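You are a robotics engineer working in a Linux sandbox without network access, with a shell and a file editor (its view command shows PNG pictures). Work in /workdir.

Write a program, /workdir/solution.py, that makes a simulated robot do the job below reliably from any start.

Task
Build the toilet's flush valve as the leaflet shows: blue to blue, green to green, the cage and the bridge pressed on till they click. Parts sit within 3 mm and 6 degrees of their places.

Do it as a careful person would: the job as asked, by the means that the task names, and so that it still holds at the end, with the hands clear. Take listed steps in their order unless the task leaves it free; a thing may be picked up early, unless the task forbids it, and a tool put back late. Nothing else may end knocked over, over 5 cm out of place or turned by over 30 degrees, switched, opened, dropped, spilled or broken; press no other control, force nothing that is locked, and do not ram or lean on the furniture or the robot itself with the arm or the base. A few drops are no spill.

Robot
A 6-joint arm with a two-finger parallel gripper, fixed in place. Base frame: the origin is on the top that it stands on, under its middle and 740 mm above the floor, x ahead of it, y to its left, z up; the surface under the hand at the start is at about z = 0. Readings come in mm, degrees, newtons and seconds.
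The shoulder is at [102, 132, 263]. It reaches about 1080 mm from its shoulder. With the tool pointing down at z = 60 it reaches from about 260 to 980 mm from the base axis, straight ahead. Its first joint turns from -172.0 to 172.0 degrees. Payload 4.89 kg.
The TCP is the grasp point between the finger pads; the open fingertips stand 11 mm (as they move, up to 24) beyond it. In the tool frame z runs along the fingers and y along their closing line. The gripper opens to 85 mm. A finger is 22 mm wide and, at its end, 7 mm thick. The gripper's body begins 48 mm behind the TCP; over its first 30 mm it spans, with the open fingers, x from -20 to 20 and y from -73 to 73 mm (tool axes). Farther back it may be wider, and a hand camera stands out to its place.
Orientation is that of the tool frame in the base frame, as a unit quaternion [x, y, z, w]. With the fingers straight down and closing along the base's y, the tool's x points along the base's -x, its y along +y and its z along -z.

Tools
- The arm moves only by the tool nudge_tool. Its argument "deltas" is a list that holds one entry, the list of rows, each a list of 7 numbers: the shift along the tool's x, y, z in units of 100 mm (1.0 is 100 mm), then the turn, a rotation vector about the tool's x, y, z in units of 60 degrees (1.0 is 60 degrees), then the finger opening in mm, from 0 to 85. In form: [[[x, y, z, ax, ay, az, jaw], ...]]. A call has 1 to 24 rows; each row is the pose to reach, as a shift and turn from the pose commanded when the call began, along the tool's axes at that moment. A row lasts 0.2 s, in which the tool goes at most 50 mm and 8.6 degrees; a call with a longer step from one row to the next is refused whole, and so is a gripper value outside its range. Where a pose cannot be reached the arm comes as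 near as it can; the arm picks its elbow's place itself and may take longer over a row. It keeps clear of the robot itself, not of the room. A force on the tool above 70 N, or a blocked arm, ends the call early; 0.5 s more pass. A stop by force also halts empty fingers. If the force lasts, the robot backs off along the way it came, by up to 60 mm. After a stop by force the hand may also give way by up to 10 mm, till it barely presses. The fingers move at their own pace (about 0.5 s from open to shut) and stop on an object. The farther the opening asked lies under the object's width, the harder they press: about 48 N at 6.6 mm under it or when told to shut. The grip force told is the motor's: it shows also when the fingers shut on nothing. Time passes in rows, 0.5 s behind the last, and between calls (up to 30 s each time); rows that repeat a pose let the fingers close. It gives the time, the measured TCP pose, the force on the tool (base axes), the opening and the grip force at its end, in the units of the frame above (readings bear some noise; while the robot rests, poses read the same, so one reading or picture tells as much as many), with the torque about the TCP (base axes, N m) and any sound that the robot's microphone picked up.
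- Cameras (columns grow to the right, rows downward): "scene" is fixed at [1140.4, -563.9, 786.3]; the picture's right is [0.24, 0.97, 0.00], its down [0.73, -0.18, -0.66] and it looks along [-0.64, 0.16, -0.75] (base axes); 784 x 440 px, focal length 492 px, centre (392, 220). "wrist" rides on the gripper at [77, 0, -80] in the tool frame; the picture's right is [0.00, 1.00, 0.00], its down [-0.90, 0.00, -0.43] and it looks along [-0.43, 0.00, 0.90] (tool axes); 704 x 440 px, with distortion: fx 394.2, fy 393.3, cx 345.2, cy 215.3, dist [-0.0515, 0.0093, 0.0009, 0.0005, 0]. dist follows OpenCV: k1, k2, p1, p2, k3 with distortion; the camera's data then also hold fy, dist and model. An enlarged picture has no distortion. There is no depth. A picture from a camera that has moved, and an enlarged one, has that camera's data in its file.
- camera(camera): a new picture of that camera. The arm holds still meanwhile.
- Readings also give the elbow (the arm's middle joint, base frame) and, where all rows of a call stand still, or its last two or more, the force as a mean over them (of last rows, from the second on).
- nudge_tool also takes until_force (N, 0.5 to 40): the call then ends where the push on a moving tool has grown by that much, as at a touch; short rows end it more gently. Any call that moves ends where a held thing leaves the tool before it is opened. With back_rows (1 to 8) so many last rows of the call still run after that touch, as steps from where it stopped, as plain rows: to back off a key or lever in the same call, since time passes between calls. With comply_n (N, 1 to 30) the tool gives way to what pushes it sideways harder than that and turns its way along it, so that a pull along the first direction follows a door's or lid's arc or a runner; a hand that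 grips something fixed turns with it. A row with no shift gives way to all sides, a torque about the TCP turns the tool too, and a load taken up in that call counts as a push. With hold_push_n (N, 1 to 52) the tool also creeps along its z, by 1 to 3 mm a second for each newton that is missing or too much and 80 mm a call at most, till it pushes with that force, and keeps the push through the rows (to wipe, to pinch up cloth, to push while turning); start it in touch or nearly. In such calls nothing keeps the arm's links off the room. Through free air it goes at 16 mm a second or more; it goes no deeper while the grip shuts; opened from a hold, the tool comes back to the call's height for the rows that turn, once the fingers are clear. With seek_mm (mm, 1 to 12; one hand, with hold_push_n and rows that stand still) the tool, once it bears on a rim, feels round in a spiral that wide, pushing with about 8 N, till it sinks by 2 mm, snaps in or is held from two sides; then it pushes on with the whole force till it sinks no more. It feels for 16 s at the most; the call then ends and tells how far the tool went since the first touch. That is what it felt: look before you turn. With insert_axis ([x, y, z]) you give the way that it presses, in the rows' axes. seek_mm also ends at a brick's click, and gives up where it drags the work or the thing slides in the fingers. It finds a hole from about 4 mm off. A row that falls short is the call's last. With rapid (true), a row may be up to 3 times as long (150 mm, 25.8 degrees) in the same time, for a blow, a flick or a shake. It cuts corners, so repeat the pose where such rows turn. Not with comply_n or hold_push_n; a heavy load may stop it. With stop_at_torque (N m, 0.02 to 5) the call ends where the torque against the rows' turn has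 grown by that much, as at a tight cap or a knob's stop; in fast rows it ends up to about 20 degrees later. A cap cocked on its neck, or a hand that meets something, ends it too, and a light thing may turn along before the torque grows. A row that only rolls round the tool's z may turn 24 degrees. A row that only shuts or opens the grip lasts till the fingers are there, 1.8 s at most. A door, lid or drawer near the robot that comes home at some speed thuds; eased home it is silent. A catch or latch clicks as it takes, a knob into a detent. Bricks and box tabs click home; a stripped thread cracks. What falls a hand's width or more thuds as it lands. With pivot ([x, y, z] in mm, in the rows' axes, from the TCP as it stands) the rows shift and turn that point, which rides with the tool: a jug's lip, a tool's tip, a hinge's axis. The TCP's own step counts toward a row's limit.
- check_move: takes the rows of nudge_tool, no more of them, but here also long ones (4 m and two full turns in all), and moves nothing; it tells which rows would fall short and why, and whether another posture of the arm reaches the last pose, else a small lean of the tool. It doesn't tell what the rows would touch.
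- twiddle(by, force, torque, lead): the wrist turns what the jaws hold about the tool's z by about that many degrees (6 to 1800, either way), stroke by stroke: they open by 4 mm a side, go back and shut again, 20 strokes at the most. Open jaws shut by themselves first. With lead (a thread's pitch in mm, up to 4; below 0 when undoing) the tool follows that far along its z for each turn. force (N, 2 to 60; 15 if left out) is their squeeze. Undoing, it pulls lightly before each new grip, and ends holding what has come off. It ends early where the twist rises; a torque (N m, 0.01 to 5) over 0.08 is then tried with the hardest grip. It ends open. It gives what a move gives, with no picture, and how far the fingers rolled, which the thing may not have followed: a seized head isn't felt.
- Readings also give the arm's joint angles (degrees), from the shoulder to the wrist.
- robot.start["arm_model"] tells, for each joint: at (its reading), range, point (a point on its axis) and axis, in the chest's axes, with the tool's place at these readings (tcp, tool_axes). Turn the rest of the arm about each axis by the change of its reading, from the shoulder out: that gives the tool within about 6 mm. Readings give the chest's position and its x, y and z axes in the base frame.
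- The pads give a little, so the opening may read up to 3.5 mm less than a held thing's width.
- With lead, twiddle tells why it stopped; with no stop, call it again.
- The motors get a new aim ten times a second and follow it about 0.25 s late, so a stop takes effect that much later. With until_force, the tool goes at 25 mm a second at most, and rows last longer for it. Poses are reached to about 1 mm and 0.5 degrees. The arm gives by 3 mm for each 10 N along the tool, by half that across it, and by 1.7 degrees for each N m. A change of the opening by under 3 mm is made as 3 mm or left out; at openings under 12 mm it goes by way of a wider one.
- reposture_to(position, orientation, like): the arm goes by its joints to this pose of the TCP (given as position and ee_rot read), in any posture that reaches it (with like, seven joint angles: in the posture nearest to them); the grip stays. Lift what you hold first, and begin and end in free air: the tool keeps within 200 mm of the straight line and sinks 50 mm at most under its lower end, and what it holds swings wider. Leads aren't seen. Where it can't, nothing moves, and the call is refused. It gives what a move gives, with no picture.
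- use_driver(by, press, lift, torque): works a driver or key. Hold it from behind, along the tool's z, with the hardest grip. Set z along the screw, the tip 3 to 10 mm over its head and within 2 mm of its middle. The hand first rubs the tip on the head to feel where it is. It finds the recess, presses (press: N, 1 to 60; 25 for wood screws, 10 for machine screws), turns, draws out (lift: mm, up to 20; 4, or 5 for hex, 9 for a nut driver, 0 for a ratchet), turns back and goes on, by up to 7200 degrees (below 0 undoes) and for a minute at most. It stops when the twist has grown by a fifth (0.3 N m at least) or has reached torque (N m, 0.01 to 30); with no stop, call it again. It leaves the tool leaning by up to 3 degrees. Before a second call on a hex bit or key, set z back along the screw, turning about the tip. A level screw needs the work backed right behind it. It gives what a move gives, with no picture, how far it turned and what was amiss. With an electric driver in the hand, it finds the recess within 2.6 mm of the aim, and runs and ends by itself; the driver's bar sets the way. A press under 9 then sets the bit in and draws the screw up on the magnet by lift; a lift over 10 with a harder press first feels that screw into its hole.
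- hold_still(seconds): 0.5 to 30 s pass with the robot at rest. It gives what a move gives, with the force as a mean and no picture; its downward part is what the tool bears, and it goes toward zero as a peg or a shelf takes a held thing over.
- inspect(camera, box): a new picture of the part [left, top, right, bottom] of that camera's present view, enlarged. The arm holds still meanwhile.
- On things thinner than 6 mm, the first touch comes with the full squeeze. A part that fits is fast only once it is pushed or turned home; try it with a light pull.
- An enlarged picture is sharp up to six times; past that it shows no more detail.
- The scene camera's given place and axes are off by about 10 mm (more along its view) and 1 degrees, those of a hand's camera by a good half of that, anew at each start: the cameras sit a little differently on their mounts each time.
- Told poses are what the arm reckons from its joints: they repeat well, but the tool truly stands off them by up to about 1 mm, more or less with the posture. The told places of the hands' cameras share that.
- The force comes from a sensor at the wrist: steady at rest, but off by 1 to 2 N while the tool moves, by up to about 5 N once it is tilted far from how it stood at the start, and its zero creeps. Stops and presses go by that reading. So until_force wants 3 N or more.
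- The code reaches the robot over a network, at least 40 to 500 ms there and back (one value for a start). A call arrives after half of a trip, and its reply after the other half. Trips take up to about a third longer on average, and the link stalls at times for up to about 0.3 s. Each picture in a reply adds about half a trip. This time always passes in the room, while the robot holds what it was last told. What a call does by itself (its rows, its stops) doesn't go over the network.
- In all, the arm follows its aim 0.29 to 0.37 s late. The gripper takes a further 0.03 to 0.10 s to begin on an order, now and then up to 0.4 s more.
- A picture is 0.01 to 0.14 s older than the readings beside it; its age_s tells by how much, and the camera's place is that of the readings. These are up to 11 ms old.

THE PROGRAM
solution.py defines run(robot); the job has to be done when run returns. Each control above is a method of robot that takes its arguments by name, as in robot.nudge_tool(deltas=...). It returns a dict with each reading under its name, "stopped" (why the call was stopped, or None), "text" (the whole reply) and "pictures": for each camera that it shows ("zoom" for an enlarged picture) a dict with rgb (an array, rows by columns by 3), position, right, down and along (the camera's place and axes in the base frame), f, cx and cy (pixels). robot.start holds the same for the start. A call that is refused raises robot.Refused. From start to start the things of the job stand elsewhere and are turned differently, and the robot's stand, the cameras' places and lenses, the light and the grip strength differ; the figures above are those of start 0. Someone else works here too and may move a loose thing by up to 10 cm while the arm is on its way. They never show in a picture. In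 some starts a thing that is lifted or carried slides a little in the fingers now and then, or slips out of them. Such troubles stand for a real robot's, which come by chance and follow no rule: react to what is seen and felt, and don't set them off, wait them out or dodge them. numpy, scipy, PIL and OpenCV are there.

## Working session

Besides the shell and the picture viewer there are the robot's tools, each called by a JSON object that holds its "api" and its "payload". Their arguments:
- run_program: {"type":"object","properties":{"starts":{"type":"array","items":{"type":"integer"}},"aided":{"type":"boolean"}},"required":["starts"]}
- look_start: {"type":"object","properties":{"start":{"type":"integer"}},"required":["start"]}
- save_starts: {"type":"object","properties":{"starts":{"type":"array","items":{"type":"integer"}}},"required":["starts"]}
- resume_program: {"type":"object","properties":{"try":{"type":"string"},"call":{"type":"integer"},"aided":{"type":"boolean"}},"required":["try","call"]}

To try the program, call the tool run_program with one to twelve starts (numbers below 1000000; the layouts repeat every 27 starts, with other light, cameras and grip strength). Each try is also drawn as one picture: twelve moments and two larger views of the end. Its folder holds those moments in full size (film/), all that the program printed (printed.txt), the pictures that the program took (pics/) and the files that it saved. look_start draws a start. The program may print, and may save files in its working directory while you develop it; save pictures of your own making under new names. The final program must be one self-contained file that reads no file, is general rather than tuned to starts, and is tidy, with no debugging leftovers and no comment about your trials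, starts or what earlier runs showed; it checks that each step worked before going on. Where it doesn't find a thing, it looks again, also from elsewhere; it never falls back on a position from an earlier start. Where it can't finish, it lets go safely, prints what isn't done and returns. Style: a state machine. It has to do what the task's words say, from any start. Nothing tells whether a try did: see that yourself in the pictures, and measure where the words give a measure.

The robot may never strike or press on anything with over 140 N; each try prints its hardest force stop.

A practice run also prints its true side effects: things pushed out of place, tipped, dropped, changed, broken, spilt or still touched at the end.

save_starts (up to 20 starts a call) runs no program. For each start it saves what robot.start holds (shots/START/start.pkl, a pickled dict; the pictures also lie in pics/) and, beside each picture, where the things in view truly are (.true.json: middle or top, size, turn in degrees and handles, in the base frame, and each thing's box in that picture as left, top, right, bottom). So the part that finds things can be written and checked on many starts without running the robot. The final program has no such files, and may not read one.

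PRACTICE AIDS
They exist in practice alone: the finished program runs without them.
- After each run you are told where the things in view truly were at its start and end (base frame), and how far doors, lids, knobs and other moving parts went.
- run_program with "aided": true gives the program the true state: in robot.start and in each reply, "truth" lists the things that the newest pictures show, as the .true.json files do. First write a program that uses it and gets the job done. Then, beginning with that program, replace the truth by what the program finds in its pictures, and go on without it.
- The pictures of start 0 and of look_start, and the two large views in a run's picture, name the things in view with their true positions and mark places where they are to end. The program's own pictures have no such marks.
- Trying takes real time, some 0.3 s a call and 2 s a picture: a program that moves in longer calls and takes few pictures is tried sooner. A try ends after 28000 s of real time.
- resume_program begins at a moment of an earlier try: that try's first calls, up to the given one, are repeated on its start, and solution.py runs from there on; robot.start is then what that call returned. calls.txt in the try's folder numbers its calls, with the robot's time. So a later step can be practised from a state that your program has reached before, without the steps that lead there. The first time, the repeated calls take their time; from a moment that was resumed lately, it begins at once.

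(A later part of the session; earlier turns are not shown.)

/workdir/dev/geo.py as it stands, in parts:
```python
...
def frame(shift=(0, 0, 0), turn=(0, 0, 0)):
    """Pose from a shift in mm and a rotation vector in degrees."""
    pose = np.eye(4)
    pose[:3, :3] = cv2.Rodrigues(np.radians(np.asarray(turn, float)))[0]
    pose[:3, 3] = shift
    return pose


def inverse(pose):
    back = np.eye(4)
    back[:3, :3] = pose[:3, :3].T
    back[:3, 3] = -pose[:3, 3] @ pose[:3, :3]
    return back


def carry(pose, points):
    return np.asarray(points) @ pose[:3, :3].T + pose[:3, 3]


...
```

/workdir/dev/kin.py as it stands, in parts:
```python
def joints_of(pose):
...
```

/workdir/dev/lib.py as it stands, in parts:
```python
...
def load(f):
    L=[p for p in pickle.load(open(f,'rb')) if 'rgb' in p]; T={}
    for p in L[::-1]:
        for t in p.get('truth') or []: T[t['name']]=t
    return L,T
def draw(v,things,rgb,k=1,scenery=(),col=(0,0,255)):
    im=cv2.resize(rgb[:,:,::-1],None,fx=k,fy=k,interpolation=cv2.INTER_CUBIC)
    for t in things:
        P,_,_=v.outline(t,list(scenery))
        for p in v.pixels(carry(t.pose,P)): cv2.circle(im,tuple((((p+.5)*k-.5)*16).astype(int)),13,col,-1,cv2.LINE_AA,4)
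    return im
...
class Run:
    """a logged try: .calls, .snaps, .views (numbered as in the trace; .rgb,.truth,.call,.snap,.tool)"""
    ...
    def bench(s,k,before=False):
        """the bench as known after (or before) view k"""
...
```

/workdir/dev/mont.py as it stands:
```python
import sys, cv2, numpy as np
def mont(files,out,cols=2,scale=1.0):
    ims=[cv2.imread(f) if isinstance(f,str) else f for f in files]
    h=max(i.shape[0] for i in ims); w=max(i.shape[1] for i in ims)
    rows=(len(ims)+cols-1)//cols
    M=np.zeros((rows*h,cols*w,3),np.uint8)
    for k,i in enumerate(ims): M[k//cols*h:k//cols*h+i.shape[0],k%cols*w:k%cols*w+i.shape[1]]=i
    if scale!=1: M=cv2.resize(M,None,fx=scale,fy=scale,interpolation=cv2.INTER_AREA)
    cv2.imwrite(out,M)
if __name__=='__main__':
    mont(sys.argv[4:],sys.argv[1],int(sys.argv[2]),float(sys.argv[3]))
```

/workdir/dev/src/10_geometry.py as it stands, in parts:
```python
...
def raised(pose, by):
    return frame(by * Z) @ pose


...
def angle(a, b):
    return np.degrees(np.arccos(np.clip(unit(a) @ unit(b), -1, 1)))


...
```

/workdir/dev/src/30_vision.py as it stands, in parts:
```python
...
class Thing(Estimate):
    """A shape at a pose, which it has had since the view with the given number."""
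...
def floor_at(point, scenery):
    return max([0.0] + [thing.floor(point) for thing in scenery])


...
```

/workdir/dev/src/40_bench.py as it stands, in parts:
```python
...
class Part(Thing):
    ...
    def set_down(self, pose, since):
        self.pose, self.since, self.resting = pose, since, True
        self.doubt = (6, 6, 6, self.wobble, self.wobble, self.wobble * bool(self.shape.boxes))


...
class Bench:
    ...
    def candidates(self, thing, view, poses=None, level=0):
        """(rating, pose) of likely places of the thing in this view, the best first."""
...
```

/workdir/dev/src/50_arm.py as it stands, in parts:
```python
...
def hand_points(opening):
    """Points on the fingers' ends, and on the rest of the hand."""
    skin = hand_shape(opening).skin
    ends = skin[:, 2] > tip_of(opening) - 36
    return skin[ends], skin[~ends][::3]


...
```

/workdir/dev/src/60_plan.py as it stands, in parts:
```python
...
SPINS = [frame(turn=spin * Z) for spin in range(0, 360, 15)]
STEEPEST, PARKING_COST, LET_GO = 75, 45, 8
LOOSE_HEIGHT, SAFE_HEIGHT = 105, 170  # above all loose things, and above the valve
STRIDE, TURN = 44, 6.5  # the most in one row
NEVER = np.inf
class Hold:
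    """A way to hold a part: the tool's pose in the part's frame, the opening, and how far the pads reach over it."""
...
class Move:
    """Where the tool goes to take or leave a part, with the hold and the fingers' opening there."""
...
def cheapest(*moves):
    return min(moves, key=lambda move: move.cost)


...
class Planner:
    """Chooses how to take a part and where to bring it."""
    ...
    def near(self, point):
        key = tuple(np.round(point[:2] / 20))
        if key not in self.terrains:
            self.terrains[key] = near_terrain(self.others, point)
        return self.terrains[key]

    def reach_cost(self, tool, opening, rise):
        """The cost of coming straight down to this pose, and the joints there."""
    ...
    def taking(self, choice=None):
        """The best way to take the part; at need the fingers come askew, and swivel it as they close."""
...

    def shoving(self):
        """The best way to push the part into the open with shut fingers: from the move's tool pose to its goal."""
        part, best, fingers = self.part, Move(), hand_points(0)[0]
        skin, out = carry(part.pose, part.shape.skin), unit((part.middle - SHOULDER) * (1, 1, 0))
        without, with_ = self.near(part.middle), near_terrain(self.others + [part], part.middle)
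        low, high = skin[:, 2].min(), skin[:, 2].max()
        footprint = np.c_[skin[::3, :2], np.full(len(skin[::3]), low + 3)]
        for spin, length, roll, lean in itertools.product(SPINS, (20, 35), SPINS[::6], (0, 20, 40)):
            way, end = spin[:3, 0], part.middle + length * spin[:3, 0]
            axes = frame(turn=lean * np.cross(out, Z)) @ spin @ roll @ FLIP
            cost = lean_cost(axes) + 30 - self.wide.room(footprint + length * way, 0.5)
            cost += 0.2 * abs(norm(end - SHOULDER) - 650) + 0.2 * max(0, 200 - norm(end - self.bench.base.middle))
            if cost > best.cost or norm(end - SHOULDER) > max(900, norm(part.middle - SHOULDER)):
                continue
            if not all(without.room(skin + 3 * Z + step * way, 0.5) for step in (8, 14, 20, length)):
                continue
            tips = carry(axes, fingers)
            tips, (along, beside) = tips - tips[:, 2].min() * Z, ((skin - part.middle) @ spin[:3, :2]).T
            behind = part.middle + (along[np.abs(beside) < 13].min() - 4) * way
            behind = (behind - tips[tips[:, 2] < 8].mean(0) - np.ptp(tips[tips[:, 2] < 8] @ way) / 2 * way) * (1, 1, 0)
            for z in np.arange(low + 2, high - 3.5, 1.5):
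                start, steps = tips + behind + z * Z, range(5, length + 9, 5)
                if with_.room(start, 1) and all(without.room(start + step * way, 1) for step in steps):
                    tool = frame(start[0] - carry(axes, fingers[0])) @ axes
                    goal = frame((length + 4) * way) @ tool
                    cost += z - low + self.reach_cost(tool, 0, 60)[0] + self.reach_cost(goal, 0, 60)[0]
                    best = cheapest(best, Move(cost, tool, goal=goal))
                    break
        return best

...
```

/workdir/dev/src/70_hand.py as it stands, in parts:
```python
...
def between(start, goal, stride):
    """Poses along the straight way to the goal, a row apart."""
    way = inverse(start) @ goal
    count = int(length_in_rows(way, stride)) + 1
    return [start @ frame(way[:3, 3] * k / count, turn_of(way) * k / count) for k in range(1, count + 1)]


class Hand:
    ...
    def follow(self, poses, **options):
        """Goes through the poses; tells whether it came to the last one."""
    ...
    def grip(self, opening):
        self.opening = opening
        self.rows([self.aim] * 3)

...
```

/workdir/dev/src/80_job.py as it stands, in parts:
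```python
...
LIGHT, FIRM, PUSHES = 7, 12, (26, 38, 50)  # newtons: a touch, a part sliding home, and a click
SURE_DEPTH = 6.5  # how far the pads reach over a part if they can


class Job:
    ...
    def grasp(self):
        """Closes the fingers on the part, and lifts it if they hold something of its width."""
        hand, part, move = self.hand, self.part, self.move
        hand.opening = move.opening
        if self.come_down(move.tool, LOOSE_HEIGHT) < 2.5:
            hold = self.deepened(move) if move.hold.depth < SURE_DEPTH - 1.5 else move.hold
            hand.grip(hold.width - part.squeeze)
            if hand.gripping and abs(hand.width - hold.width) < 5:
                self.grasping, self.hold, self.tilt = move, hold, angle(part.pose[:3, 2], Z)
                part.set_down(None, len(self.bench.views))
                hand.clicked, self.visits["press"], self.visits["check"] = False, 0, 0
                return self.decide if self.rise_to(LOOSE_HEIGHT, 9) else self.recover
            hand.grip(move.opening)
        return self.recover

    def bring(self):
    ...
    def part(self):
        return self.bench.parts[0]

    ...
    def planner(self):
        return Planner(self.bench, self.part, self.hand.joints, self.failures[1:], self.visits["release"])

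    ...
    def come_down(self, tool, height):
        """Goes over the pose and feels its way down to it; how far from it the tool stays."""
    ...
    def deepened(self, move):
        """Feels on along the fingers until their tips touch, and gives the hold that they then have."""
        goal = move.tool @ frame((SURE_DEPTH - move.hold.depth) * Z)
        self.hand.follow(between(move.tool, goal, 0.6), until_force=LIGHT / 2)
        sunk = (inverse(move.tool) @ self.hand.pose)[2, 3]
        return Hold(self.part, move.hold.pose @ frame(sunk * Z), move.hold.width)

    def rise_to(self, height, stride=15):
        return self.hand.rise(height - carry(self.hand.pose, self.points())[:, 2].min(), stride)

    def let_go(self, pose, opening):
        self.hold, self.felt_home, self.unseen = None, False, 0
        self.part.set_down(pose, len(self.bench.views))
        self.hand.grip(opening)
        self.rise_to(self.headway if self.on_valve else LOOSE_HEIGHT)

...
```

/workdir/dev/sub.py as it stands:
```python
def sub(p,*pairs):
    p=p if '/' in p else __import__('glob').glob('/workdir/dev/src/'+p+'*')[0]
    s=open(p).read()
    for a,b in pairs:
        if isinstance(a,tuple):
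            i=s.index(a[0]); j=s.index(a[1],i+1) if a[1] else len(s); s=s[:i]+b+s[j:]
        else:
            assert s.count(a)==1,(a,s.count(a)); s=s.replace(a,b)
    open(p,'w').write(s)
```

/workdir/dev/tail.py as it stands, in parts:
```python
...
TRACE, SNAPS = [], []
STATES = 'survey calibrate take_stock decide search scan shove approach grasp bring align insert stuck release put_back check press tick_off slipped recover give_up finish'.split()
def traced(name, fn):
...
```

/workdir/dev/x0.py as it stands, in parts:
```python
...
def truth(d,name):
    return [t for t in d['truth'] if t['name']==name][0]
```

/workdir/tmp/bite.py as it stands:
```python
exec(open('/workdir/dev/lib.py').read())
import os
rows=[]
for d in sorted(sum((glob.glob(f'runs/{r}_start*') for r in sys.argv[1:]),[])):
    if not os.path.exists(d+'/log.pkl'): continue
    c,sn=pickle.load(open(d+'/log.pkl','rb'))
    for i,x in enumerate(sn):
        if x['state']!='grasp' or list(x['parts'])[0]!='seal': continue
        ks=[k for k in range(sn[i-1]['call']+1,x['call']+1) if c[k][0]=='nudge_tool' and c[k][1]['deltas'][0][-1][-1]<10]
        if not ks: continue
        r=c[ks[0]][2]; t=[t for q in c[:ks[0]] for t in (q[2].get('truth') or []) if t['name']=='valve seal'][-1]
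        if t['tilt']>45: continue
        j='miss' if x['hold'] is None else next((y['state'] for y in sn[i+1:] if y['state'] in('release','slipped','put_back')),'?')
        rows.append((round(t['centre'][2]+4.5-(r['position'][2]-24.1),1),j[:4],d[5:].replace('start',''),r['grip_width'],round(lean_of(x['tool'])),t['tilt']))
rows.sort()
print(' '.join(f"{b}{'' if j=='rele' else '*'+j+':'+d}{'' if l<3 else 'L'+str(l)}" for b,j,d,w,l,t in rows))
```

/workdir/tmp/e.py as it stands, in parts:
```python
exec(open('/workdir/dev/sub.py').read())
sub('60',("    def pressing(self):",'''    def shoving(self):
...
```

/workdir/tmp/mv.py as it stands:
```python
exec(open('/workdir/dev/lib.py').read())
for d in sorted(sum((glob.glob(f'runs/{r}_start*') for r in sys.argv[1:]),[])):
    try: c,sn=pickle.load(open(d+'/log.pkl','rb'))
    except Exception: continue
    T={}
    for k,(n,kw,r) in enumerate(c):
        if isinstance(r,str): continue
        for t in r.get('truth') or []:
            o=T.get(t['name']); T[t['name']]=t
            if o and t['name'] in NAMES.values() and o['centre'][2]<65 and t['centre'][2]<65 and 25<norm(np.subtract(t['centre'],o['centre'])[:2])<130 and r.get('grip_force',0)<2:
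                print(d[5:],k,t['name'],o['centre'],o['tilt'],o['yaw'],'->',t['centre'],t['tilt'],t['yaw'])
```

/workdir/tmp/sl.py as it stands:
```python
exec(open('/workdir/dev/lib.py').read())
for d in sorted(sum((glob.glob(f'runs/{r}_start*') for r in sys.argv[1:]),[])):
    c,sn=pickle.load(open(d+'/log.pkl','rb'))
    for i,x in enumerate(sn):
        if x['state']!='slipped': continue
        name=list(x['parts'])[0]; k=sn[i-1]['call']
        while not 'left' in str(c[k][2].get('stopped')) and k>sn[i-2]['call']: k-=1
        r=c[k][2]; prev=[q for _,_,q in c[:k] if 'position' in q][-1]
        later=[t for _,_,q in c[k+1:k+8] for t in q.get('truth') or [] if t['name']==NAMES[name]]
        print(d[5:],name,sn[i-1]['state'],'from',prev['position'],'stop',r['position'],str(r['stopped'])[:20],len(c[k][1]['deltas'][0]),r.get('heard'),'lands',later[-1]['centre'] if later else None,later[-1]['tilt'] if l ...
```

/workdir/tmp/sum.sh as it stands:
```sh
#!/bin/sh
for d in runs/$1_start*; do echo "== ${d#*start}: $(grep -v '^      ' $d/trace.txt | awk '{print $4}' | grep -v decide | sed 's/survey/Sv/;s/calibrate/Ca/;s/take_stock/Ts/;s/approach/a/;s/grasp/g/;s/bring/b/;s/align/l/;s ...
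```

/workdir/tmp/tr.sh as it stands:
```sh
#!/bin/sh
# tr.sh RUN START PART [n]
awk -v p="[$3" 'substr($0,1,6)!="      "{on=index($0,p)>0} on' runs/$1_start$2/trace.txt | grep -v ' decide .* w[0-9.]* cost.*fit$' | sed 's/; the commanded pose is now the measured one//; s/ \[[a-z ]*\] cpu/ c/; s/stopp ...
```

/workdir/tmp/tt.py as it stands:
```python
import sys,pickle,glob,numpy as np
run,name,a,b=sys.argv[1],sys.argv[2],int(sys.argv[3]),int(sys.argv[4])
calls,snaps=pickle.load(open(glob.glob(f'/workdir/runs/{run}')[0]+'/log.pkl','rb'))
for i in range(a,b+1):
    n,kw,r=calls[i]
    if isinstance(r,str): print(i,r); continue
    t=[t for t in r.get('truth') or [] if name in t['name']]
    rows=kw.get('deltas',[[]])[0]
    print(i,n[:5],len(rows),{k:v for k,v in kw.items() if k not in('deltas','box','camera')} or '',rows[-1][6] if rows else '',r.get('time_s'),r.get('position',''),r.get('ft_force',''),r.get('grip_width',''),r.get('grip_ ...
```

```bash
cd /workdir && sh tmp/sum.sh 027 | cut -c1-220; python3 tmp/sl.py 027 | cut -c1-160; python3 tmp/mv.py 027 | cut -c1-130; python3 tmp/bite.py 027; python3 tmp/slide.py 027 | grep shift | cut -c1-100
```

```text
== 298: Sv Ca Ts + + a g b l i r + + + a g b slipped c + + + finish 
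      #119 stopped in row 12: the held thing left the tool; the commanded pose is now the measured on | thud F[-0.2, -0.
== 299: Sv Ca Ts a g recover a + + + + + + + + finish 
== 302: Sv Ca Ts + + a g b l i r + + + + + + finish 
== 304: Sv Ca Ts + + + + + a g recover a + + + finish 
== 309: Sv Ca Ts + + + + + + a g b l l i r c p c | + finish 
== 310: Sv Ca Ts a g b l i r + + + + + S scan S + a g b l i r + + finish 
== 311: Sv Sv Sv Ca Ts + + a a S S scan S + + + + + + finish 
      track cage share1.00 LOST
== 312: Sv Ca Ts a g slipped S + a + + + + + + + finish 
027_start298 bridge bring from [296.3, -698.1, 158.0] stop [146.3, -540.8, 197.6] stopped in row 12: t 12 thud lands [350.0, -540.0, 18.0] 0
027_start312 seal grasp from [198.2, -375.7, 33.9] stop [198.5, -376.0, 75.7] stopped in row 5: th 13 None lands [200.0, -359.0, 9.0] 0
027_start299 15 valve seal [262.0, -236.0, 9.0] 0 -107.0 -> [277.0, -180.0, 9.0] 0 -109.0
027_start304 106 button bridge [492.0, -822.0, 27.0] 7 -160.0 -> [551.0, -833.0, 18.0] 0 -158.0
027_start312 25 overflow tube [209.0, -278.0, 42.0] 0 -103.0 -> [280.0, -242.0, 42.0] 0 -107.0
2.1 2.2 2.3 2.5 2.7*slip:027_312 6.4*miss:027_299 6.5L6 6.6L6 6.7 6.9 7.6L45
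027_start304 bridge 122 shift(tool) [-3.2 -0.8  2.6] lean 45 tilt 0 4 F 35.8
```

```bash
cd /workdir && for s in 312 302 304; do python3 - $s <<'E'
import pickle,sys
c,sn=pickle.load(open(f'/workdir/runs/027_start{sys.argv[1]}/log.pkl','rb'))
i=next(i for i,x in enumerate(sn) if x['state']=='grasp')
for k in range(sn[i]['call']-3,sn[i]['call']+1):
    n,kw,r=c[k]; t=[t['centre'] for t in r.get('truth') or [] if t['name']=='valve seal']
    print(sys.argv[1],k,len(kw['deltas'][0]),kw.get('until_force'),'dz %.1f'%(kw['deltas'][0][-1][2]*100),r['position'],'Fz',r['ft_force'][2],'w',r['grip_width'],r['grip_force'],str(r['stopped'])[:18],t)
E
done
```

```text
312 15 3 7 dz 9.4 [198.1, -375.7, 33.5] Fz 0.1 w 27.3 0.0 None [[201.0, -359.0, 9.0]]
312 16 6 3.5 dz 2.9 [198.1, -375.9, 33.4] Fz 0.7 w 27.3 0.3 stopped in row 5:  [[201.0, -359.0, 8.0]]
312 17 3 None dz 0.0 [198.2, -375.7, 33.9] Fz 3.2 w 12.2 26.0 None [[201.0, -359.0, 8.0]]
312 18 13 None dz -105.9 [198.5, -376.0, 75.7] Fz -0.3 w 8.4 0.0 stopped in row 5:  [[200.0, -359.0, 9.0]]
302 16 3 7 dz 9.5 [258.2, -393.6, 33.9] Fz 0.7 w 27.1 0.0 None [[269.0, -382.0, 8.0]]
302 17 6 3.5 dz 3.0 [258.2, -393.6, 33.9] Fz 0.4 w 27.1 0.1 stopped in row 4:  [[269.0, -382.0, 8.0]]
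302 18 3 None dz 0.0 [258.1, -393.9, 34.3] Fz 3.7 w 12.5 17.9 None [[270.0, -381.0, 9.0]]
302 19 13 None dz -105.9 [257.9, -393.8, 139.8] Fz -0.6 w 12.5 18.2 None [[269.0, -381.0, 114.0]]
304 17 3 7 dz 9.5 [241.3, -384.7, 34.0] Fz 0.3 w 27.5 0.0 None [[253.0, -373.0, 9.0]]
304 18 6 3.5 dz 3.1 [241.3, -384.8, 33.7] Fz 0.3 w 27.5 0.1 stopped in row 3:  [[253.0, -373.0, 8.0]]
304 19 3 None dz 0.0 [241.4, -384.8, 34.4] Fz 2.9 w 12.8 22.5 None [[254.0, -373.0, 9.0]]
304 20 13 None dz -105.8 [241.4, -384.3, 139.4] Fz -0.6 w 12.8 21.7 None [[254.0, -373.0, 114.0]]
```

```bash
cd /workdir && python3 - <<'E'
exec(open('/workdir/dev/sub.py').read())
sub('60',
("LOOSE_HEIGHT, SAFE_HEIGHT = 105, 170  # above all loose things, and above the valve",
 "HOP, LOOSE_HEIGHT, SAFE_HEIGHT = 13, 105, 170  # above a peg, above all loose things, and above the valve"),
('''    def shoving(self):''','''    def hopping(self, hold, tool):
        """The best way to set the part that the tool has just gripped down again, a little aside on the same floor."""
        pose, opening, best = tool @ inverse(hold.pose), min(85, hold.width + LET_GO), Move()
        skin, middle = carry(pose, self.part.shape.skin), carry(pose, self.part.shape.middle)
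        points = np.vstack([skin, carry(tool, np.vstack(hand_points(opening)))])
        terrain, floor = self.near(middle), floor_at(middle, self.others)
        for spin, length in itertools.product(SPINS, (45, 60, 75)):
            way = length * spin[:3, 0]
            shift = frame(way + (floor - skin[:, 2].min()) * Z)
            room = floor_at(middle + way, self.others) == floor and terrain.room(carry(shift, points) + Z, 0.5)
            if room and all(terrain.room(points + HOP * Z + share * way, 1) for share in (0.2, 0.4, 0.6, 0.8)):
                cost = 60 / room + 0.1 * length + self.reach_cost(shift @ tool, opening, 60)[0]
                best = cheapest(best, Move(cost, shift @ tool, hold, opening, shift @ pose))
        return best

    def shoving(self):'''))
sub('80',
("SURE_DEPTH = 6.5  # how far the pads reach over a part if they can\n",
 "SHALLOW, DEEP = 5, 6.5  # how far the pads reach over a part: too little to carry it, and what they then feel for\n"),
('''        """Closes the fingers on the part, and lifts it if they hold something of its width."""''',
 '''        """Closes the fingers on the part, and goes on if they hold something of its width."""'''),
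("if move.hold.depth < SURE_DEPTH - 1.5 else","if move.hold.depth < SHALLOW else"),
('''                return self.decide if self.rise_to(LOOSE_HEIGHT, 9) else self.recover
            hand.grip(move.opening)
        return self.recover
''','''                return self.hop if hold.depth < SHALLOW and self.visits["hop"] < 4 else self.lift
            hand.grip(move.opening)
        return self.recover

    def hop(self):
        """Sets a part that is barely held down close by, where the fingers can take it deeper."""
        hand = self.hand
        move = self.planner().hopping(self.hold, hand.pose)
        if move.cost == NEVER:
            return self.lift
        up = raised(hand.pose, HOP)
        over = raised(move.tool, up[2, 3] - move.tool[2, 3])
        if not hand.follow(between(hand.pose, up, 3) + between(up, over, 12)) or not hand.gripping:
            return self.recover
        self.come_down(raised(move.tool, -1), LOOSE_HEIGHT)
        self.let_go(move.goal, move.opening)
        return self.decide

    def lift(self):
        """Takes the part up, clear of all loose things."""
        return self.decide if self.rise_to(LOOSE_HEIGHT, 9) else self.recover
'''),
("frame((SURE_DEPTH - move.hold.depth) * Z)","frame((DEEP - move.hold.depth) * Z)"),
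("move.hold.pose @ frame(sunk * Z), move.hold.width)","move.hold.pose @ frame(sunk * Z), move.hold.width, depth=move.hold.depth + sunk)"))
E
sed -i "s/approach grasp bring/approach grasp hop lift bring/" dev/tail.py
sed -i "s/grep -v decide/grep -v 'decide\\\\|lift'/" tmp/sum.sh
cat > tmp/pl3.py <<'E'
exec(open('/workdir/dev/lib.py').read())
for name in sys.argv[1:]:
    R=Run(name); x=next(x for x in R.snaps if x['state']=='grasp' and x['hold'] is not None); k=x['view']; b=R.bench(k); p=b.parts[0]
    hold=Hold(p,x['hold'],13.2); t0=time.time(); m=Planner(b,p,joints_of(x['tool'])).hopping(hold,x['tool'])
    if m.cost==NEVER: print(name,'none'); continue
    p.set_down(m.goal,0); n=Planner(b,p,joints_of(m.tool)).taking()
    print(name,round(m.cost),(m.tool-x['tool'])[:3,3].round(1),'then',round(n.cost),n.hold and n.hold.depth,f'{time.time()-t0:.0f}s'); del R
E
python3 tmp/pl3.py 027_start312 027_start302 027_start304 027_start298 025_start47 025_start49 025_start50 025_start51 019_start34 021_start55; sh tmp/tr.sh 027 311 "cage" 14 | cut -c1-110; python3 tmp/tt.py 027_start311 "valve cage" 52 60 | sed 's/.*|//' | uniq
```

```text
027_start312 16 [-45.    0.   -0.4] then 53 6.5 5s
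027_start302 16 [-39.  -22.5   0.1] then 54 6.5 5s
027_start304 15 [-15.5  58.   -0.1] then 49 6.5 6s
027_start298 16 [-43.5 -11.6   0.1] then 51 6.5 4s
025_start47 16 [-39.   22.5   0. ] then 55 6.5 6s
025_start49 17 [-43.5 -11.6   0. ] then 49 6.5 4s
025_start50 16 [-22.5  39.   -0. ] then 50 6.5 4s
025_start51 18 [ 39.  -22.5  -0. ] then 53 6.5 5s
019_start34 15 [-15.5  58.    0. ] then 47 6.5 5s
021_start55 19 [-39.  -22.5  -0. ] then 52 6.5 6s
 203.0 #58 v15 tick_off c0 at [262.9, -559.6, 183.9] w32.3
 203.0 #58 v15 decide c15 at [262.9, -559.6, 183.9] w32.3 cost109 lean36 open85 
 235.4 #63 v16 approach c2 at [309.2, -387.1, 131.8] w85.1 cost109 lean36 open85 
      track cage share0.99 [805.8, 460.4, 1.7] mark0.49 fresh
 235.4 #63 v16 decide c2 at [309.2, -387.1, 131.8] w85.1 cost179 lean44 open85 
 253.4 #67 v17 approach c3 at [1088.7, 121.2, 139.8] w85.1 cost179 lean44 open85 
      track cage share1.00 LOST
 253.4 #67 v17 decide c0 at [1088.7, 121.2, 139.8] w85.1 cost179 lean44 open85 
 265.5 #70 v18 search c2 at [990.7, 20.4, 249.7] w85.1
 265.5 #70 v18 decide c0 at [990.7, 20.4, 249.7] w85.1 cost179 lean44 open85 
 265.5 #70 v18 search c0 at [990.7, 20.4, 249.7] w85.1
 273.7 #73 v19 scan c1 at [476.3, -164.6, 373.6] w85.1
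 278.4 #75 v20 search c2 at [331.9, -366.6, 298.7] w85.1
 278.4 #75 v20 decide c19 at [331.9, -366.6, 298.7] w85.1 cost92 lean32 open79 
 [321.0, -369.0, 33.0] y159.0 t90
```

```bash
cd /workdir && cat > tmp/w1.py <<'E'
exec(open('/workdir/dev/lib.py').read())
R=Run('027_start311'); v=R.views[16]; b=R.bench(16,True); p=b.parts[0]; old=p.pose; print(p.middle,v.truth['valve cage'])
A=b.candidates(p,v,[old]); C=b.candidates(p,v)
print([(round(float(r),2),carry(q,p.shape.middle).round().tolist(),round(angle(q[:3,2],Z))) for r,q in A+C[:6]])
im=draw(v,[Thing(p.shape,old)],v.rgb); im=draw(v,[Thing(p.shape,C[0][1])],im[:,:,::-1],col=(255,0,255))
cv2.imwrite('/workdir/tmp/o.png',im)
E
python3 tmp/w1.py
```

```text
[ 320.59 -367.6    30.13] {'name': 'valve cage', 'centre': [321.0, -369.0, 33.0], 'size': [57.0, 57.0, 86.0], 'yaw': 159.0, 'tilt': 90, 'foot_top_z': [-5.0, 70.0]}
[(0.41, [321.0, -368.0, 31.0], 92), (0.43, [1126.0, 93.0, 32.0], 91), (0.31, [497.0, -309.0, 29.0], 91), (0.3, [333.0, -335.0, 35.0], 90), (0.3, [493.0, -421.0, 27.0], 90), (0.27, [512.0, -320.0, 30.0], 92), (0.26, [523.0, -256.0, 29.0], 93)]
```

View /workdir/tmp/o.png

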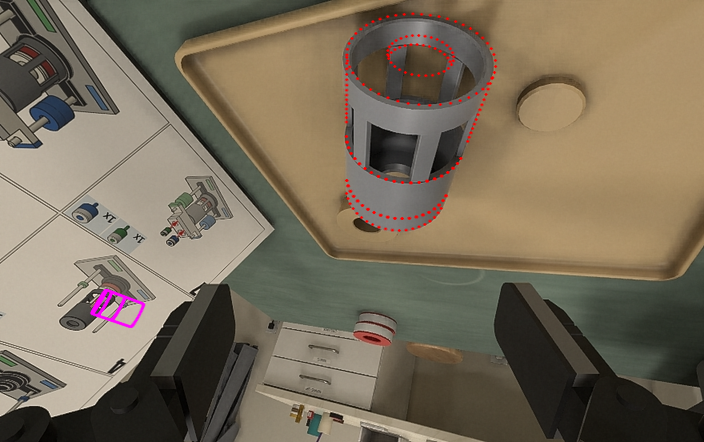

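```bash
cd /workdir && wc -l dev/src/*.py && cat dev/src/30_vision.py
```

```text
  205 dev/src/10_geometry.py
  111 dev/src/20_models.py
  325 dev/src/30_vision.py
  297 dev/src/40_bench.py
  128 dev/src/50_arm.py
  396 dev/src/60_plan.py
   79 dev/src/70_hand.py
  427 dev/src/80_job.py
 1968 total
# ---------------------------------------------------------------- seeing

class Estimate:
    """A pose, and how far it may be off along and about its own axes."""

    def __init__(self, pose, doubt=(0,) * 6):
        self.pose, self.doubt = pose, doubt


class Thing(Estimate):
    """A shape at a pose, which it has had since the view with the given number."""

    def __init__(self, shape, pose=None, doubt=(0,) * 6, since=0):
        super().__init__(pose, doubt)
        self.shape, self.since, self.resting, self.perch = shape, since, False, 0

    def set_down(self, pose, since):
        self.pose, self.since = pose, since

    def floor(self, point):
        """The height at which this thing bears what stands at the point."""
        return 0.0

    @property
    def middle(self):
        return carry(self.pose, self.shape.middle)


def sample(image, pixels, how=cv2.INTER_LINEAR):
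    pixels = pixels.astype(np.float32)
    return cv2.remap(image, pixels[..., 0], pixels[..., 1], how, borderMode=cv2.BORDER_REPLICATE)


def pose_of(picture):
    axes = np.column_stack([picture[key] for key in ("right", "down", "along")])
    return frame(picture["position"], Rotation.from_matrix(axes).as_rotvec(degrees=True))


class Camera(Estimate):
    """How a camera truly sits against its told pose, and the tint of its pictures."""

    def __init__(self):
        super().__init__(np.eye(4), (8, 8, 8, 1, 1, 1))
        self.tint = (0.05, 0.14)

    def colours(self, rgb):
        """Sorts the pixels into the bench's colours; the table's top tells the tint of the light."""
        tone = np.log(cv2.GaussianBlur(rgb.astype(np.float32), (0, 0), 0.8) + 12)
        warm, green = tone @ (0.53, 0.32, -0.85), tone @ (-0.85, 1.38, -0.53)
        top = (np.abs(warm - self.tint[0]) < 0.17) & (np.abs(green - self.tint[1]) < 0.065)
        if top.mean() > 0.1:
            self.tint = np.median(warm[top]), np.median(green[top])
        warm, green = warm - self.tint[0], green - self.tint[1]
        tests = [green < -0.39, green > 0.16, warm < -0.27, green > -0.07, warm > 0.16]
        return np.select(tests, [RED, GREEN, BLUE, TABLE, TAN], GREY).astype(np.uint8)


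class View:
    """One picture, with the place from which it was taken."""

    def __init__(self, picture, camera, number):
        self.camera, self.number, self.hand = camera, number, []
        self.told, self.slip = pose_of(picture), Estimate(np.eye(4))
        self.f, self.centre = picture["f"], np.array([picture["cx"], picture["cy"]]) - 0.5
        self.size = np.array(picture["rgb"].shape[1::-1])
        self.tone = cv2.GaussianBlur(np.log(picture["rgb"].astype(np.float32) + 25), (0, 0), 0.8)
        self.colours = camera.colours(picture["rgb"])

    @property
    def pose(self):
        return self.told @ self.camera.pose @ self.slip.pose

    def project(self, points):
        """Pixels of points given in the camera's frame."""
        return points[..., :2] / np.maximum(points[..., 2:], 1) * self.f + self.centre

    def pixels(self, points):
        return self.project(carry(inverse(self.pose), points))

    def shows(self, pixels, border=3):
        return ((pixels >= border) & (pixels < self.size - border)).all(-1)

    def is_near(self, thing):
        return norm(thing.middle - self.pose[:3, 3]) < 480

    def rays(self, pixels):
        flat = (pixels - self.centre) / self.f
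        return unit(np.concatenate([flat, np.ones_like(flat[..., :1])], -1)) @ self.pose[:3, :3].T

    def on_level(self, pixels, z):
        """Where the rays through these pixels meet a level plane."""
        eye, rays = self.pose[:3, 3], self.rays(pixels)
        return eye + rays * (z - eye[2]) / np.minimum(rays[..., 2:], -0.05)

    def cast(self, things, rays):
        """Depth and colour of the nearest of the things along each ray."""
        depths, colours = np.full(len(rays), np.inf), np.full(len(rays), -1)
        eye = self.pose[:3, 3]
        for thing in things:
            depth, colour = thing.shape.cast(carry(inverse(thing.pose), eye), rays @ thing.pose[:3, :3])
            nearer = depth < depths
            depths[nearer], colours[nearer] = depth[nearer], colour[nearer]
        return depths, colours

    def present(self, scenery):
        return self.hand + [thing for thing in scenery if thing.since <= self.number]

    def outline(self, thing, scenery):
        """The thing's edge points that this view can show, and the share of the unhidden ones that they make up."""
        eye = self.pose[:3, 3]
        own_eye = carry(inverse(thing.pose), eye)
        points, tangents = thing.shape.outline(own_eye)
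        span, sideways = norm(points - own_eye), np.cross(unit(points - own_eye), tangents)
        depths = [thing.shape.cast(own_eye, unit(points + s * unit(sideways) - own_eye))[0] for s in (-0.15, 0.15)]
        open_ = (np.maximum(*depths) > span - 0.6) & (np.minimum(*depths) > span - 4) & (norm(sideways) > 0.2)
        placed = carry(thing.pose, points)
        seen = np.flatnonzero(open_ & self.shows(self.pixels(placed)))
        others = [other for other in self.present(scenery) if other is not thing]
        seen = seen[self.cast(others, unit(placed[seen] - eye))[0] > span[seen] - 2.5]
        return points[seen], tangents[seen], len(seen) / max(1, open_.sum())

    def edges(self, pixels, normals, blur):
        """How far along each normal the picture has an edge, and how sure that is."""
        t = spread(-3 * blur, 3 * blur, max(0.5, blur / 6))
        step = t[1] - t[0]
        line, across = pixels[:, None] + t[:, None] * normals[:, None], max(1.0, step) * normals[:, None]
        slope = norm(sample(self.tone, line + across) - sample(self.tone, line - across))
        before, at, after = slope[:, :-2], slope[:, 1:-1], slope[:, 2:]
        offset = t[1:-1] + step * np.clip(0.5 * (before - after) / np.minimum(before - 2 * at + after, -1e-6), -1, 1)
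        weight = (at >= before) * (at > after) * np.clip(at - 0.04, 0, 0.4) * np.exp(-0.5 * (offset / blur) ** 2)
        total = weight.sum(1)
        return (weight * offset).sum(1) / (total + 1e-9), total / (total + 0.05)

    def misfit(self, thing, points, tangents, tolerance):
        """Weighted offsets of the outline from the picture's edges, and how they change with both poses."""
        relative = inverse(self.pose) @ thing.pose
        seen = carry(relative, points)
        pixels, scale = self.project(seen), seen[:, 2] / self.f
        normals = unit((self.project(carry(relative, points + 0.1 * tangents)) - pixels)[:, ::-1] * (-1, 1))
        blur = max(0.9, tolerance / np.median(scale))
        offset, sure = self.edges(pixels, normals, blur)
        slope = np.c_[normals, -(normals * seen[:, :2]).sum(1) / seen[:, 2]]
        own = slope @ relative[:3, :3]
        weight = np.sqrt(sure) / np.maximum(blur * scale, 0.5)
        by_thing = np.c_[own, np.radians(np.cross(points, own))] * weight[:, None]
        by_camera = -np.c_[slope, np.radians(np.cross(seen, slope))] * weight[:, None]
        swell = (own * (points - thing.shape.middle)).sum(1) / thing.shape.radius * weight
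        swell /= np.sqrt(swell @ swell + 1 / (0.45 * blur * np.median(scale)) ** 2)
        return offset * scale * weight, by_thing, by_camera, swell, sure.mean()

    def unexplained(self, scenery):
        """The picture's colours, with ANY wherever a known thing accounts for them."""
        pixels = np.stack(np.meshgrid(*(np.arange(2.0, n + 2, 4) for n in self.size)), -1)
        known = self.cast(self.present(scenery), self.rays(pixels.reshape(-1, 2)))[1].reshape(pixels.shape[:2])
        colours = self.colours.copy()
        for colour in (TAN, RED, BLUE, GREEN, GREY, ANY):
            mask = cv2.dilate((known == colour).astype(np.uint8), np.ones((3, 3), np.uint8))
            mask = cv2.resize(mask, tuple(self.size), interpolation=cv2.INTER_NEAREST) > 0
            colours[mask & ((colours == colour) | (colour == ANY))] = ANY
        return colours

    def match(self, colours, shape, poses, slack):
        """Slides the shape, in each of these poses at one spot, over the colours: (score, pose) where it fits best."""
        middle = carry(inverse(self.pose) @ poses[0], shape.middle)
        centre, cell = self.project(middle), shape.radius / 16 * self.f * norm(middle) / middle[2] ** 2

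        def grid(cells, parts):
            steps = (np.arange((2 * cells + 1) * parts) + 0.5) / parts - cells - 0.5
            return centre + cell * np.stack(np.meshgrid(steps, steps), -1)

        fine = grid(19 + slack, 3)
        seen = np.where(self.shows(fine, 0), sample(colours, fine, cv2.INTER_NEAREST), ANY)
        layers = np.dstack([LIKENESS[colour, seen] for colour in shape.colours] + [seen != ANY]).astype(np.float32)
        layers = cv2.resize(layers, None, fx=1 / 3, fy=1 / 3, interpolation=cv2.INTER_AREA)
        rays, found = self.rays(grid(19, 1).reshape(-1, 2)), []
        remoteness = 0.01 * norm(grid(slack, 1) - centre) / cell
        for pose in poses:
            stencil = self.cast([Thing(shape, pose)], rays)[1].reshape(39, 39)
            inside = np.dstack([stencil == colour for colour in shape.colours]).astype(np.float32)
            rim = (cv2.dilate((stencil >= 0).astype(np.uint8), np.ones((5, 5), np.uint8)) > 0) & (stencil < 0)
            inside *= np.where(np.array(shape.colours) == GREY, 1, 3)
            inside /= inside.sum() + 1e-6
            around = rim / (rim.sum() + 1e-6) - (stencil == ANY) / ((stencil >= 0).sum() + 1e-6) / 2
            kernel = np.dstack([2 * inside - around[..., None], -inside.sum(2)]).astype(np.float32)
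            _, score, _, at = cv2.minMaxLoc(cv2.matchTemplate(layers, kernel, cv2.TM_CCORR) - remoteness)
            at = centre + cell * (np.array(at) - slack)
            here = carry(pose, shape.middle)
            found.append((score, frame(self.on_level(at, here[2]) - here) @ pose))
        return found

    def on_table(self, points):
        """Whether the foot of each point lies within the table's outline in this picture."""
        pixels = self.pixels(np.reshape(points, (-1, np.shape(points)[-2], 3)) * (1, 1, 0))
        return ((sample(self.table, pixels, cv2.INTER_NEAREST) > 0) & self.shows(pixels)).reshape(np.shape(points)[:-1])

    @cached_property
    def table(self):
        mask = cv2.morphologyEx((self.colours == TABLE).astype(np.uint8), cv2.MORPH_OPEN, np.ones((7, 7), np.uint8))
        _, labels, stats, _ = cv2.connectedComponentsWithStats(mask)
        if len(stats) < 2 or self.hand:
            return np.ones_like(mask)
        main = np.isin(labels, 1 + np.flatnonzero(stats[1:, 4] > 0.25 * stats[1:, 4].max())).astype(np.uint8)
        return cv2.fillConvexPoly(np.zeros_like(mask), cv2.convexHull(cv2.findNonZero(main)), 1)

    def patches(self, colours, shape, level=0):
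        """The middles of patches, on the table or this far above it, with the shape's colours and about its size."""
        cell = shape.radius / 5
        spots = np.dstack(np.meshgrid(np.arange(-500, 1150, cell), np.arange(-1150, 1150, cell), [level + 15]))
        pixels, within = self.pixels(spots), self.on_table(spots)
        grain = max(3, int(cell * self.f / (self.pose[2, 3] - level)) | 1)

        def cover(wanted, reach):
            mask = cv2.blur(np.isin(colours, wanted).astype(np.float32), (grain, grain))
            return cv2.GaussianBlur(sample(mask, pixels) * self.shows(pixels), (0, 0), reach)

        strength = (cover(shape.colours, 2) - 0.8 * cover(shape.colours, 6)) * within
        if len(shape.colours) > 1:
            strength *= cover(shape.colours[:-1], 4) > 0.002
        found = []
        while len(found) < 7 and strength.max() > 0.03:
            found.append(spots[np.unravel_index(strength.argmax(), strength.shape)])
            strength[norm(spots - found[-1]) < shape.radius] = 0
        return found

    def guesses(self, thing, scenery, level=0):
        """Resting poses in which the thing would account for unexplained colours: the likeliest, and one a patch."""
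        shape, colours, found, leaders = thing.shape, self.unexplained(scenery), [], []
        for spot in self.patches(colours, shape, level):
            here, floor = [], max(level, floor_at(spot, scenery) * thing.resting)
            for rest in thing.rests:
                middle = carry(rest, shape.middle)
                place = self.on_level(self.pixels(spot), middle[2] + floor)
                yaws = [0] if abs(rest[2, 2]) > 0.99 and not shape.boxes else range(0, 360, 15)
                poses = [frame(place, yaw * Z) @ frame(-middle) @ rest for yaw in yaws]
                here += sorted(self.match(colours, shape, poses, 14), key=first, reverse=True)[:2]
            found, leaders = found + here, leaders + [max(here, key=first)]
        turned = []
        for _, pose in sorted(found, key=first, reverse=True)[:24]:
            middle = carry(pose, shape.middle)
            poses = [turned_about(middle, turn * Z) @ pose for turn in (0, -5, 5, -10, 10)]
            turned.append(max(self.match(colours, shape, poses, 4), key=first))
        distinct, least = [], max([0.3] + [score for score, _ in turned]) - 0.5
        for options, bar, most in ((turned, least, 10), (leaders, -0.1, 15)):
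            for score, pose in sorted(options, key=first, reverse=True):
                new = not any(alike(shape, pose, other, shape.radius / 10, 8) for other in distinct)
                distinct += [pose] * (new and score > bar and len(distinct) < most)
        return distinct

    def agreement(self, thing, scenery):
        """How much of the thing's outline is in sight, and how well edges and colours bear it out."""
        points, tangents, share = self.outline(thing, scenery)
        if len(points) <= 8:
            return 0.0, 0.0
        pixels = self.pixels(carry(thing.pose, thing.shape.skin[::1 + len(thing.shape.skin) // 500]))
        pixels = np.vstack([pixels, pixels + 0.5 * (pixels - pixels.mean(0))])
        pixels = pixels[self.shows(pixels)]
        rays, seen = self.rays(pixels), self.colours[tuple(np.round(pixels).astype(int).T[::-1])]
        depth, expected = self.cast([thing], rays)
        behind, known = self.cast([other for other in self.present(scenery) if other is not thing], rays)
        weight = (depth < behind + 2) * (expected >= 0) * np.where(expected < GREY, 3, expected == GREY)
        colour = (weight @ LIKENESS[expected, seen] + 1) / (weight.sum() + 1)
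        vivid = [hue for hue in thing.shape.colours if hue in (RED, BLUE, GREEN)]
        stray = np.isin(seen, vivid) & (known != seen) & (known != ANY)
        spill = stray[expected < 0].sum() / ((expected < 0).sum() + 1)
        return share, self.misfit(thing, points, tangents, 0.3)[-1] * (0.5 + 0.5 * colour) * min(1, 1.15 - spill)


def first(pair):
    return pair[0]


def alike(shape, a, b, shift, turn):
    """Whether two poses of a shape differ by less than this; a roll about its axis doesn't count for a round one."""
    off = norm(turn_of(inverse(a) @ b)) if shape.boxes else angle(a[:3, 2], b[:3, 2])
    return off < turn and norm(carry(a, shape.middle) - carry(b, shape.middle)) < shift


def floor_at(point, scenery):
    return max([0.0] + [thing.floor(point) for thing in scenery])


def rests_of(shape, tilts):
    """The shape's poses on the floor in each of these tilts."""
    return [frame(-carry(frame(turn=tilt), shape.skin)[:, 2].min() * Z, tilt) for tilt in tilts]


def adjust(things, views, scenery, tolerances, cameras=(), fixed=()):
    """Shifts the things, and the cameras if given, until their outlines lie on the edges in all views."""
    for view in views:
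        view.slip.pose = np.eye(4)
        view.slip.doubt = np.repeat((0.3, 0.05), 3) * (1 if cameras or view is not views[-1] else 0.2)
    loose = [*things, *cameras, *(view.slip for view in views)]
    slots = {estimate: np.arange(6) + 6 * i for i, estimate in enumerate(loose)}
    firmness = 1 / (np.concatenate([np.multiply(each.doubt, each not in fixed) for each in loose]) + 1e-4) ** 2
    drift = np.zeros(len(firmness))
    for i, tolerance in enumerate(tolerances):
        if i % 4 == 0:
            outlines = [(view, thing, *view.outline(thing, scenery)[:2]) for view in views for thing in things
                        if thing.since <= view.number]
        normal, pull = np.diag(firmness), -firmness * drift
        for view, thing, points, tangents in outlines:
            if len(points) > 8:
                offset, by_thing, by_camera, swell, _ = view.misfit(thing, points, tangents, tolerance)
                movers = [view.slip] + [view.camera] * (view.camera in cameras)
                columns = np.hstack([by_thing] + [by_camera] * len(movers))
                slot = np.concatenate([slots[estimate] for estimate in [thing] + movers])
                telling = columns - np.outer(swell, swell @ columns)
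                normal[np.ix_(slot, slot)] += telling.T @ columns
                pull[slot] += telling.T @ offset
        for thing in things:
            if thing.resting:
                up = thing.pose[2, :3]
                foot = thing.shape.skin[np.argmin(thing.shape.skin @ up)]
                spot = carry(thing.pose, foot)
                above = spot[2] - floor_at(spot, scenery)
                if not 0 < above < thing.perch:
                    row = np.r_[up, np.radians(np.cross(foot, up))] / 2
                    normal[np.ix_(slots[thing], slots[thing])] += np.outer(row, row)
                    pull[slots[thing]] += row * (np.clip(above, 0, thing.perch) - above) / 2
        step = np.linalg.solve(normal, pull)
        drift += step
        for estimate, slot in slots.items():
            estimate.pose = estimate.pose @ frame(*step[slot].reshape(2, 3))
```

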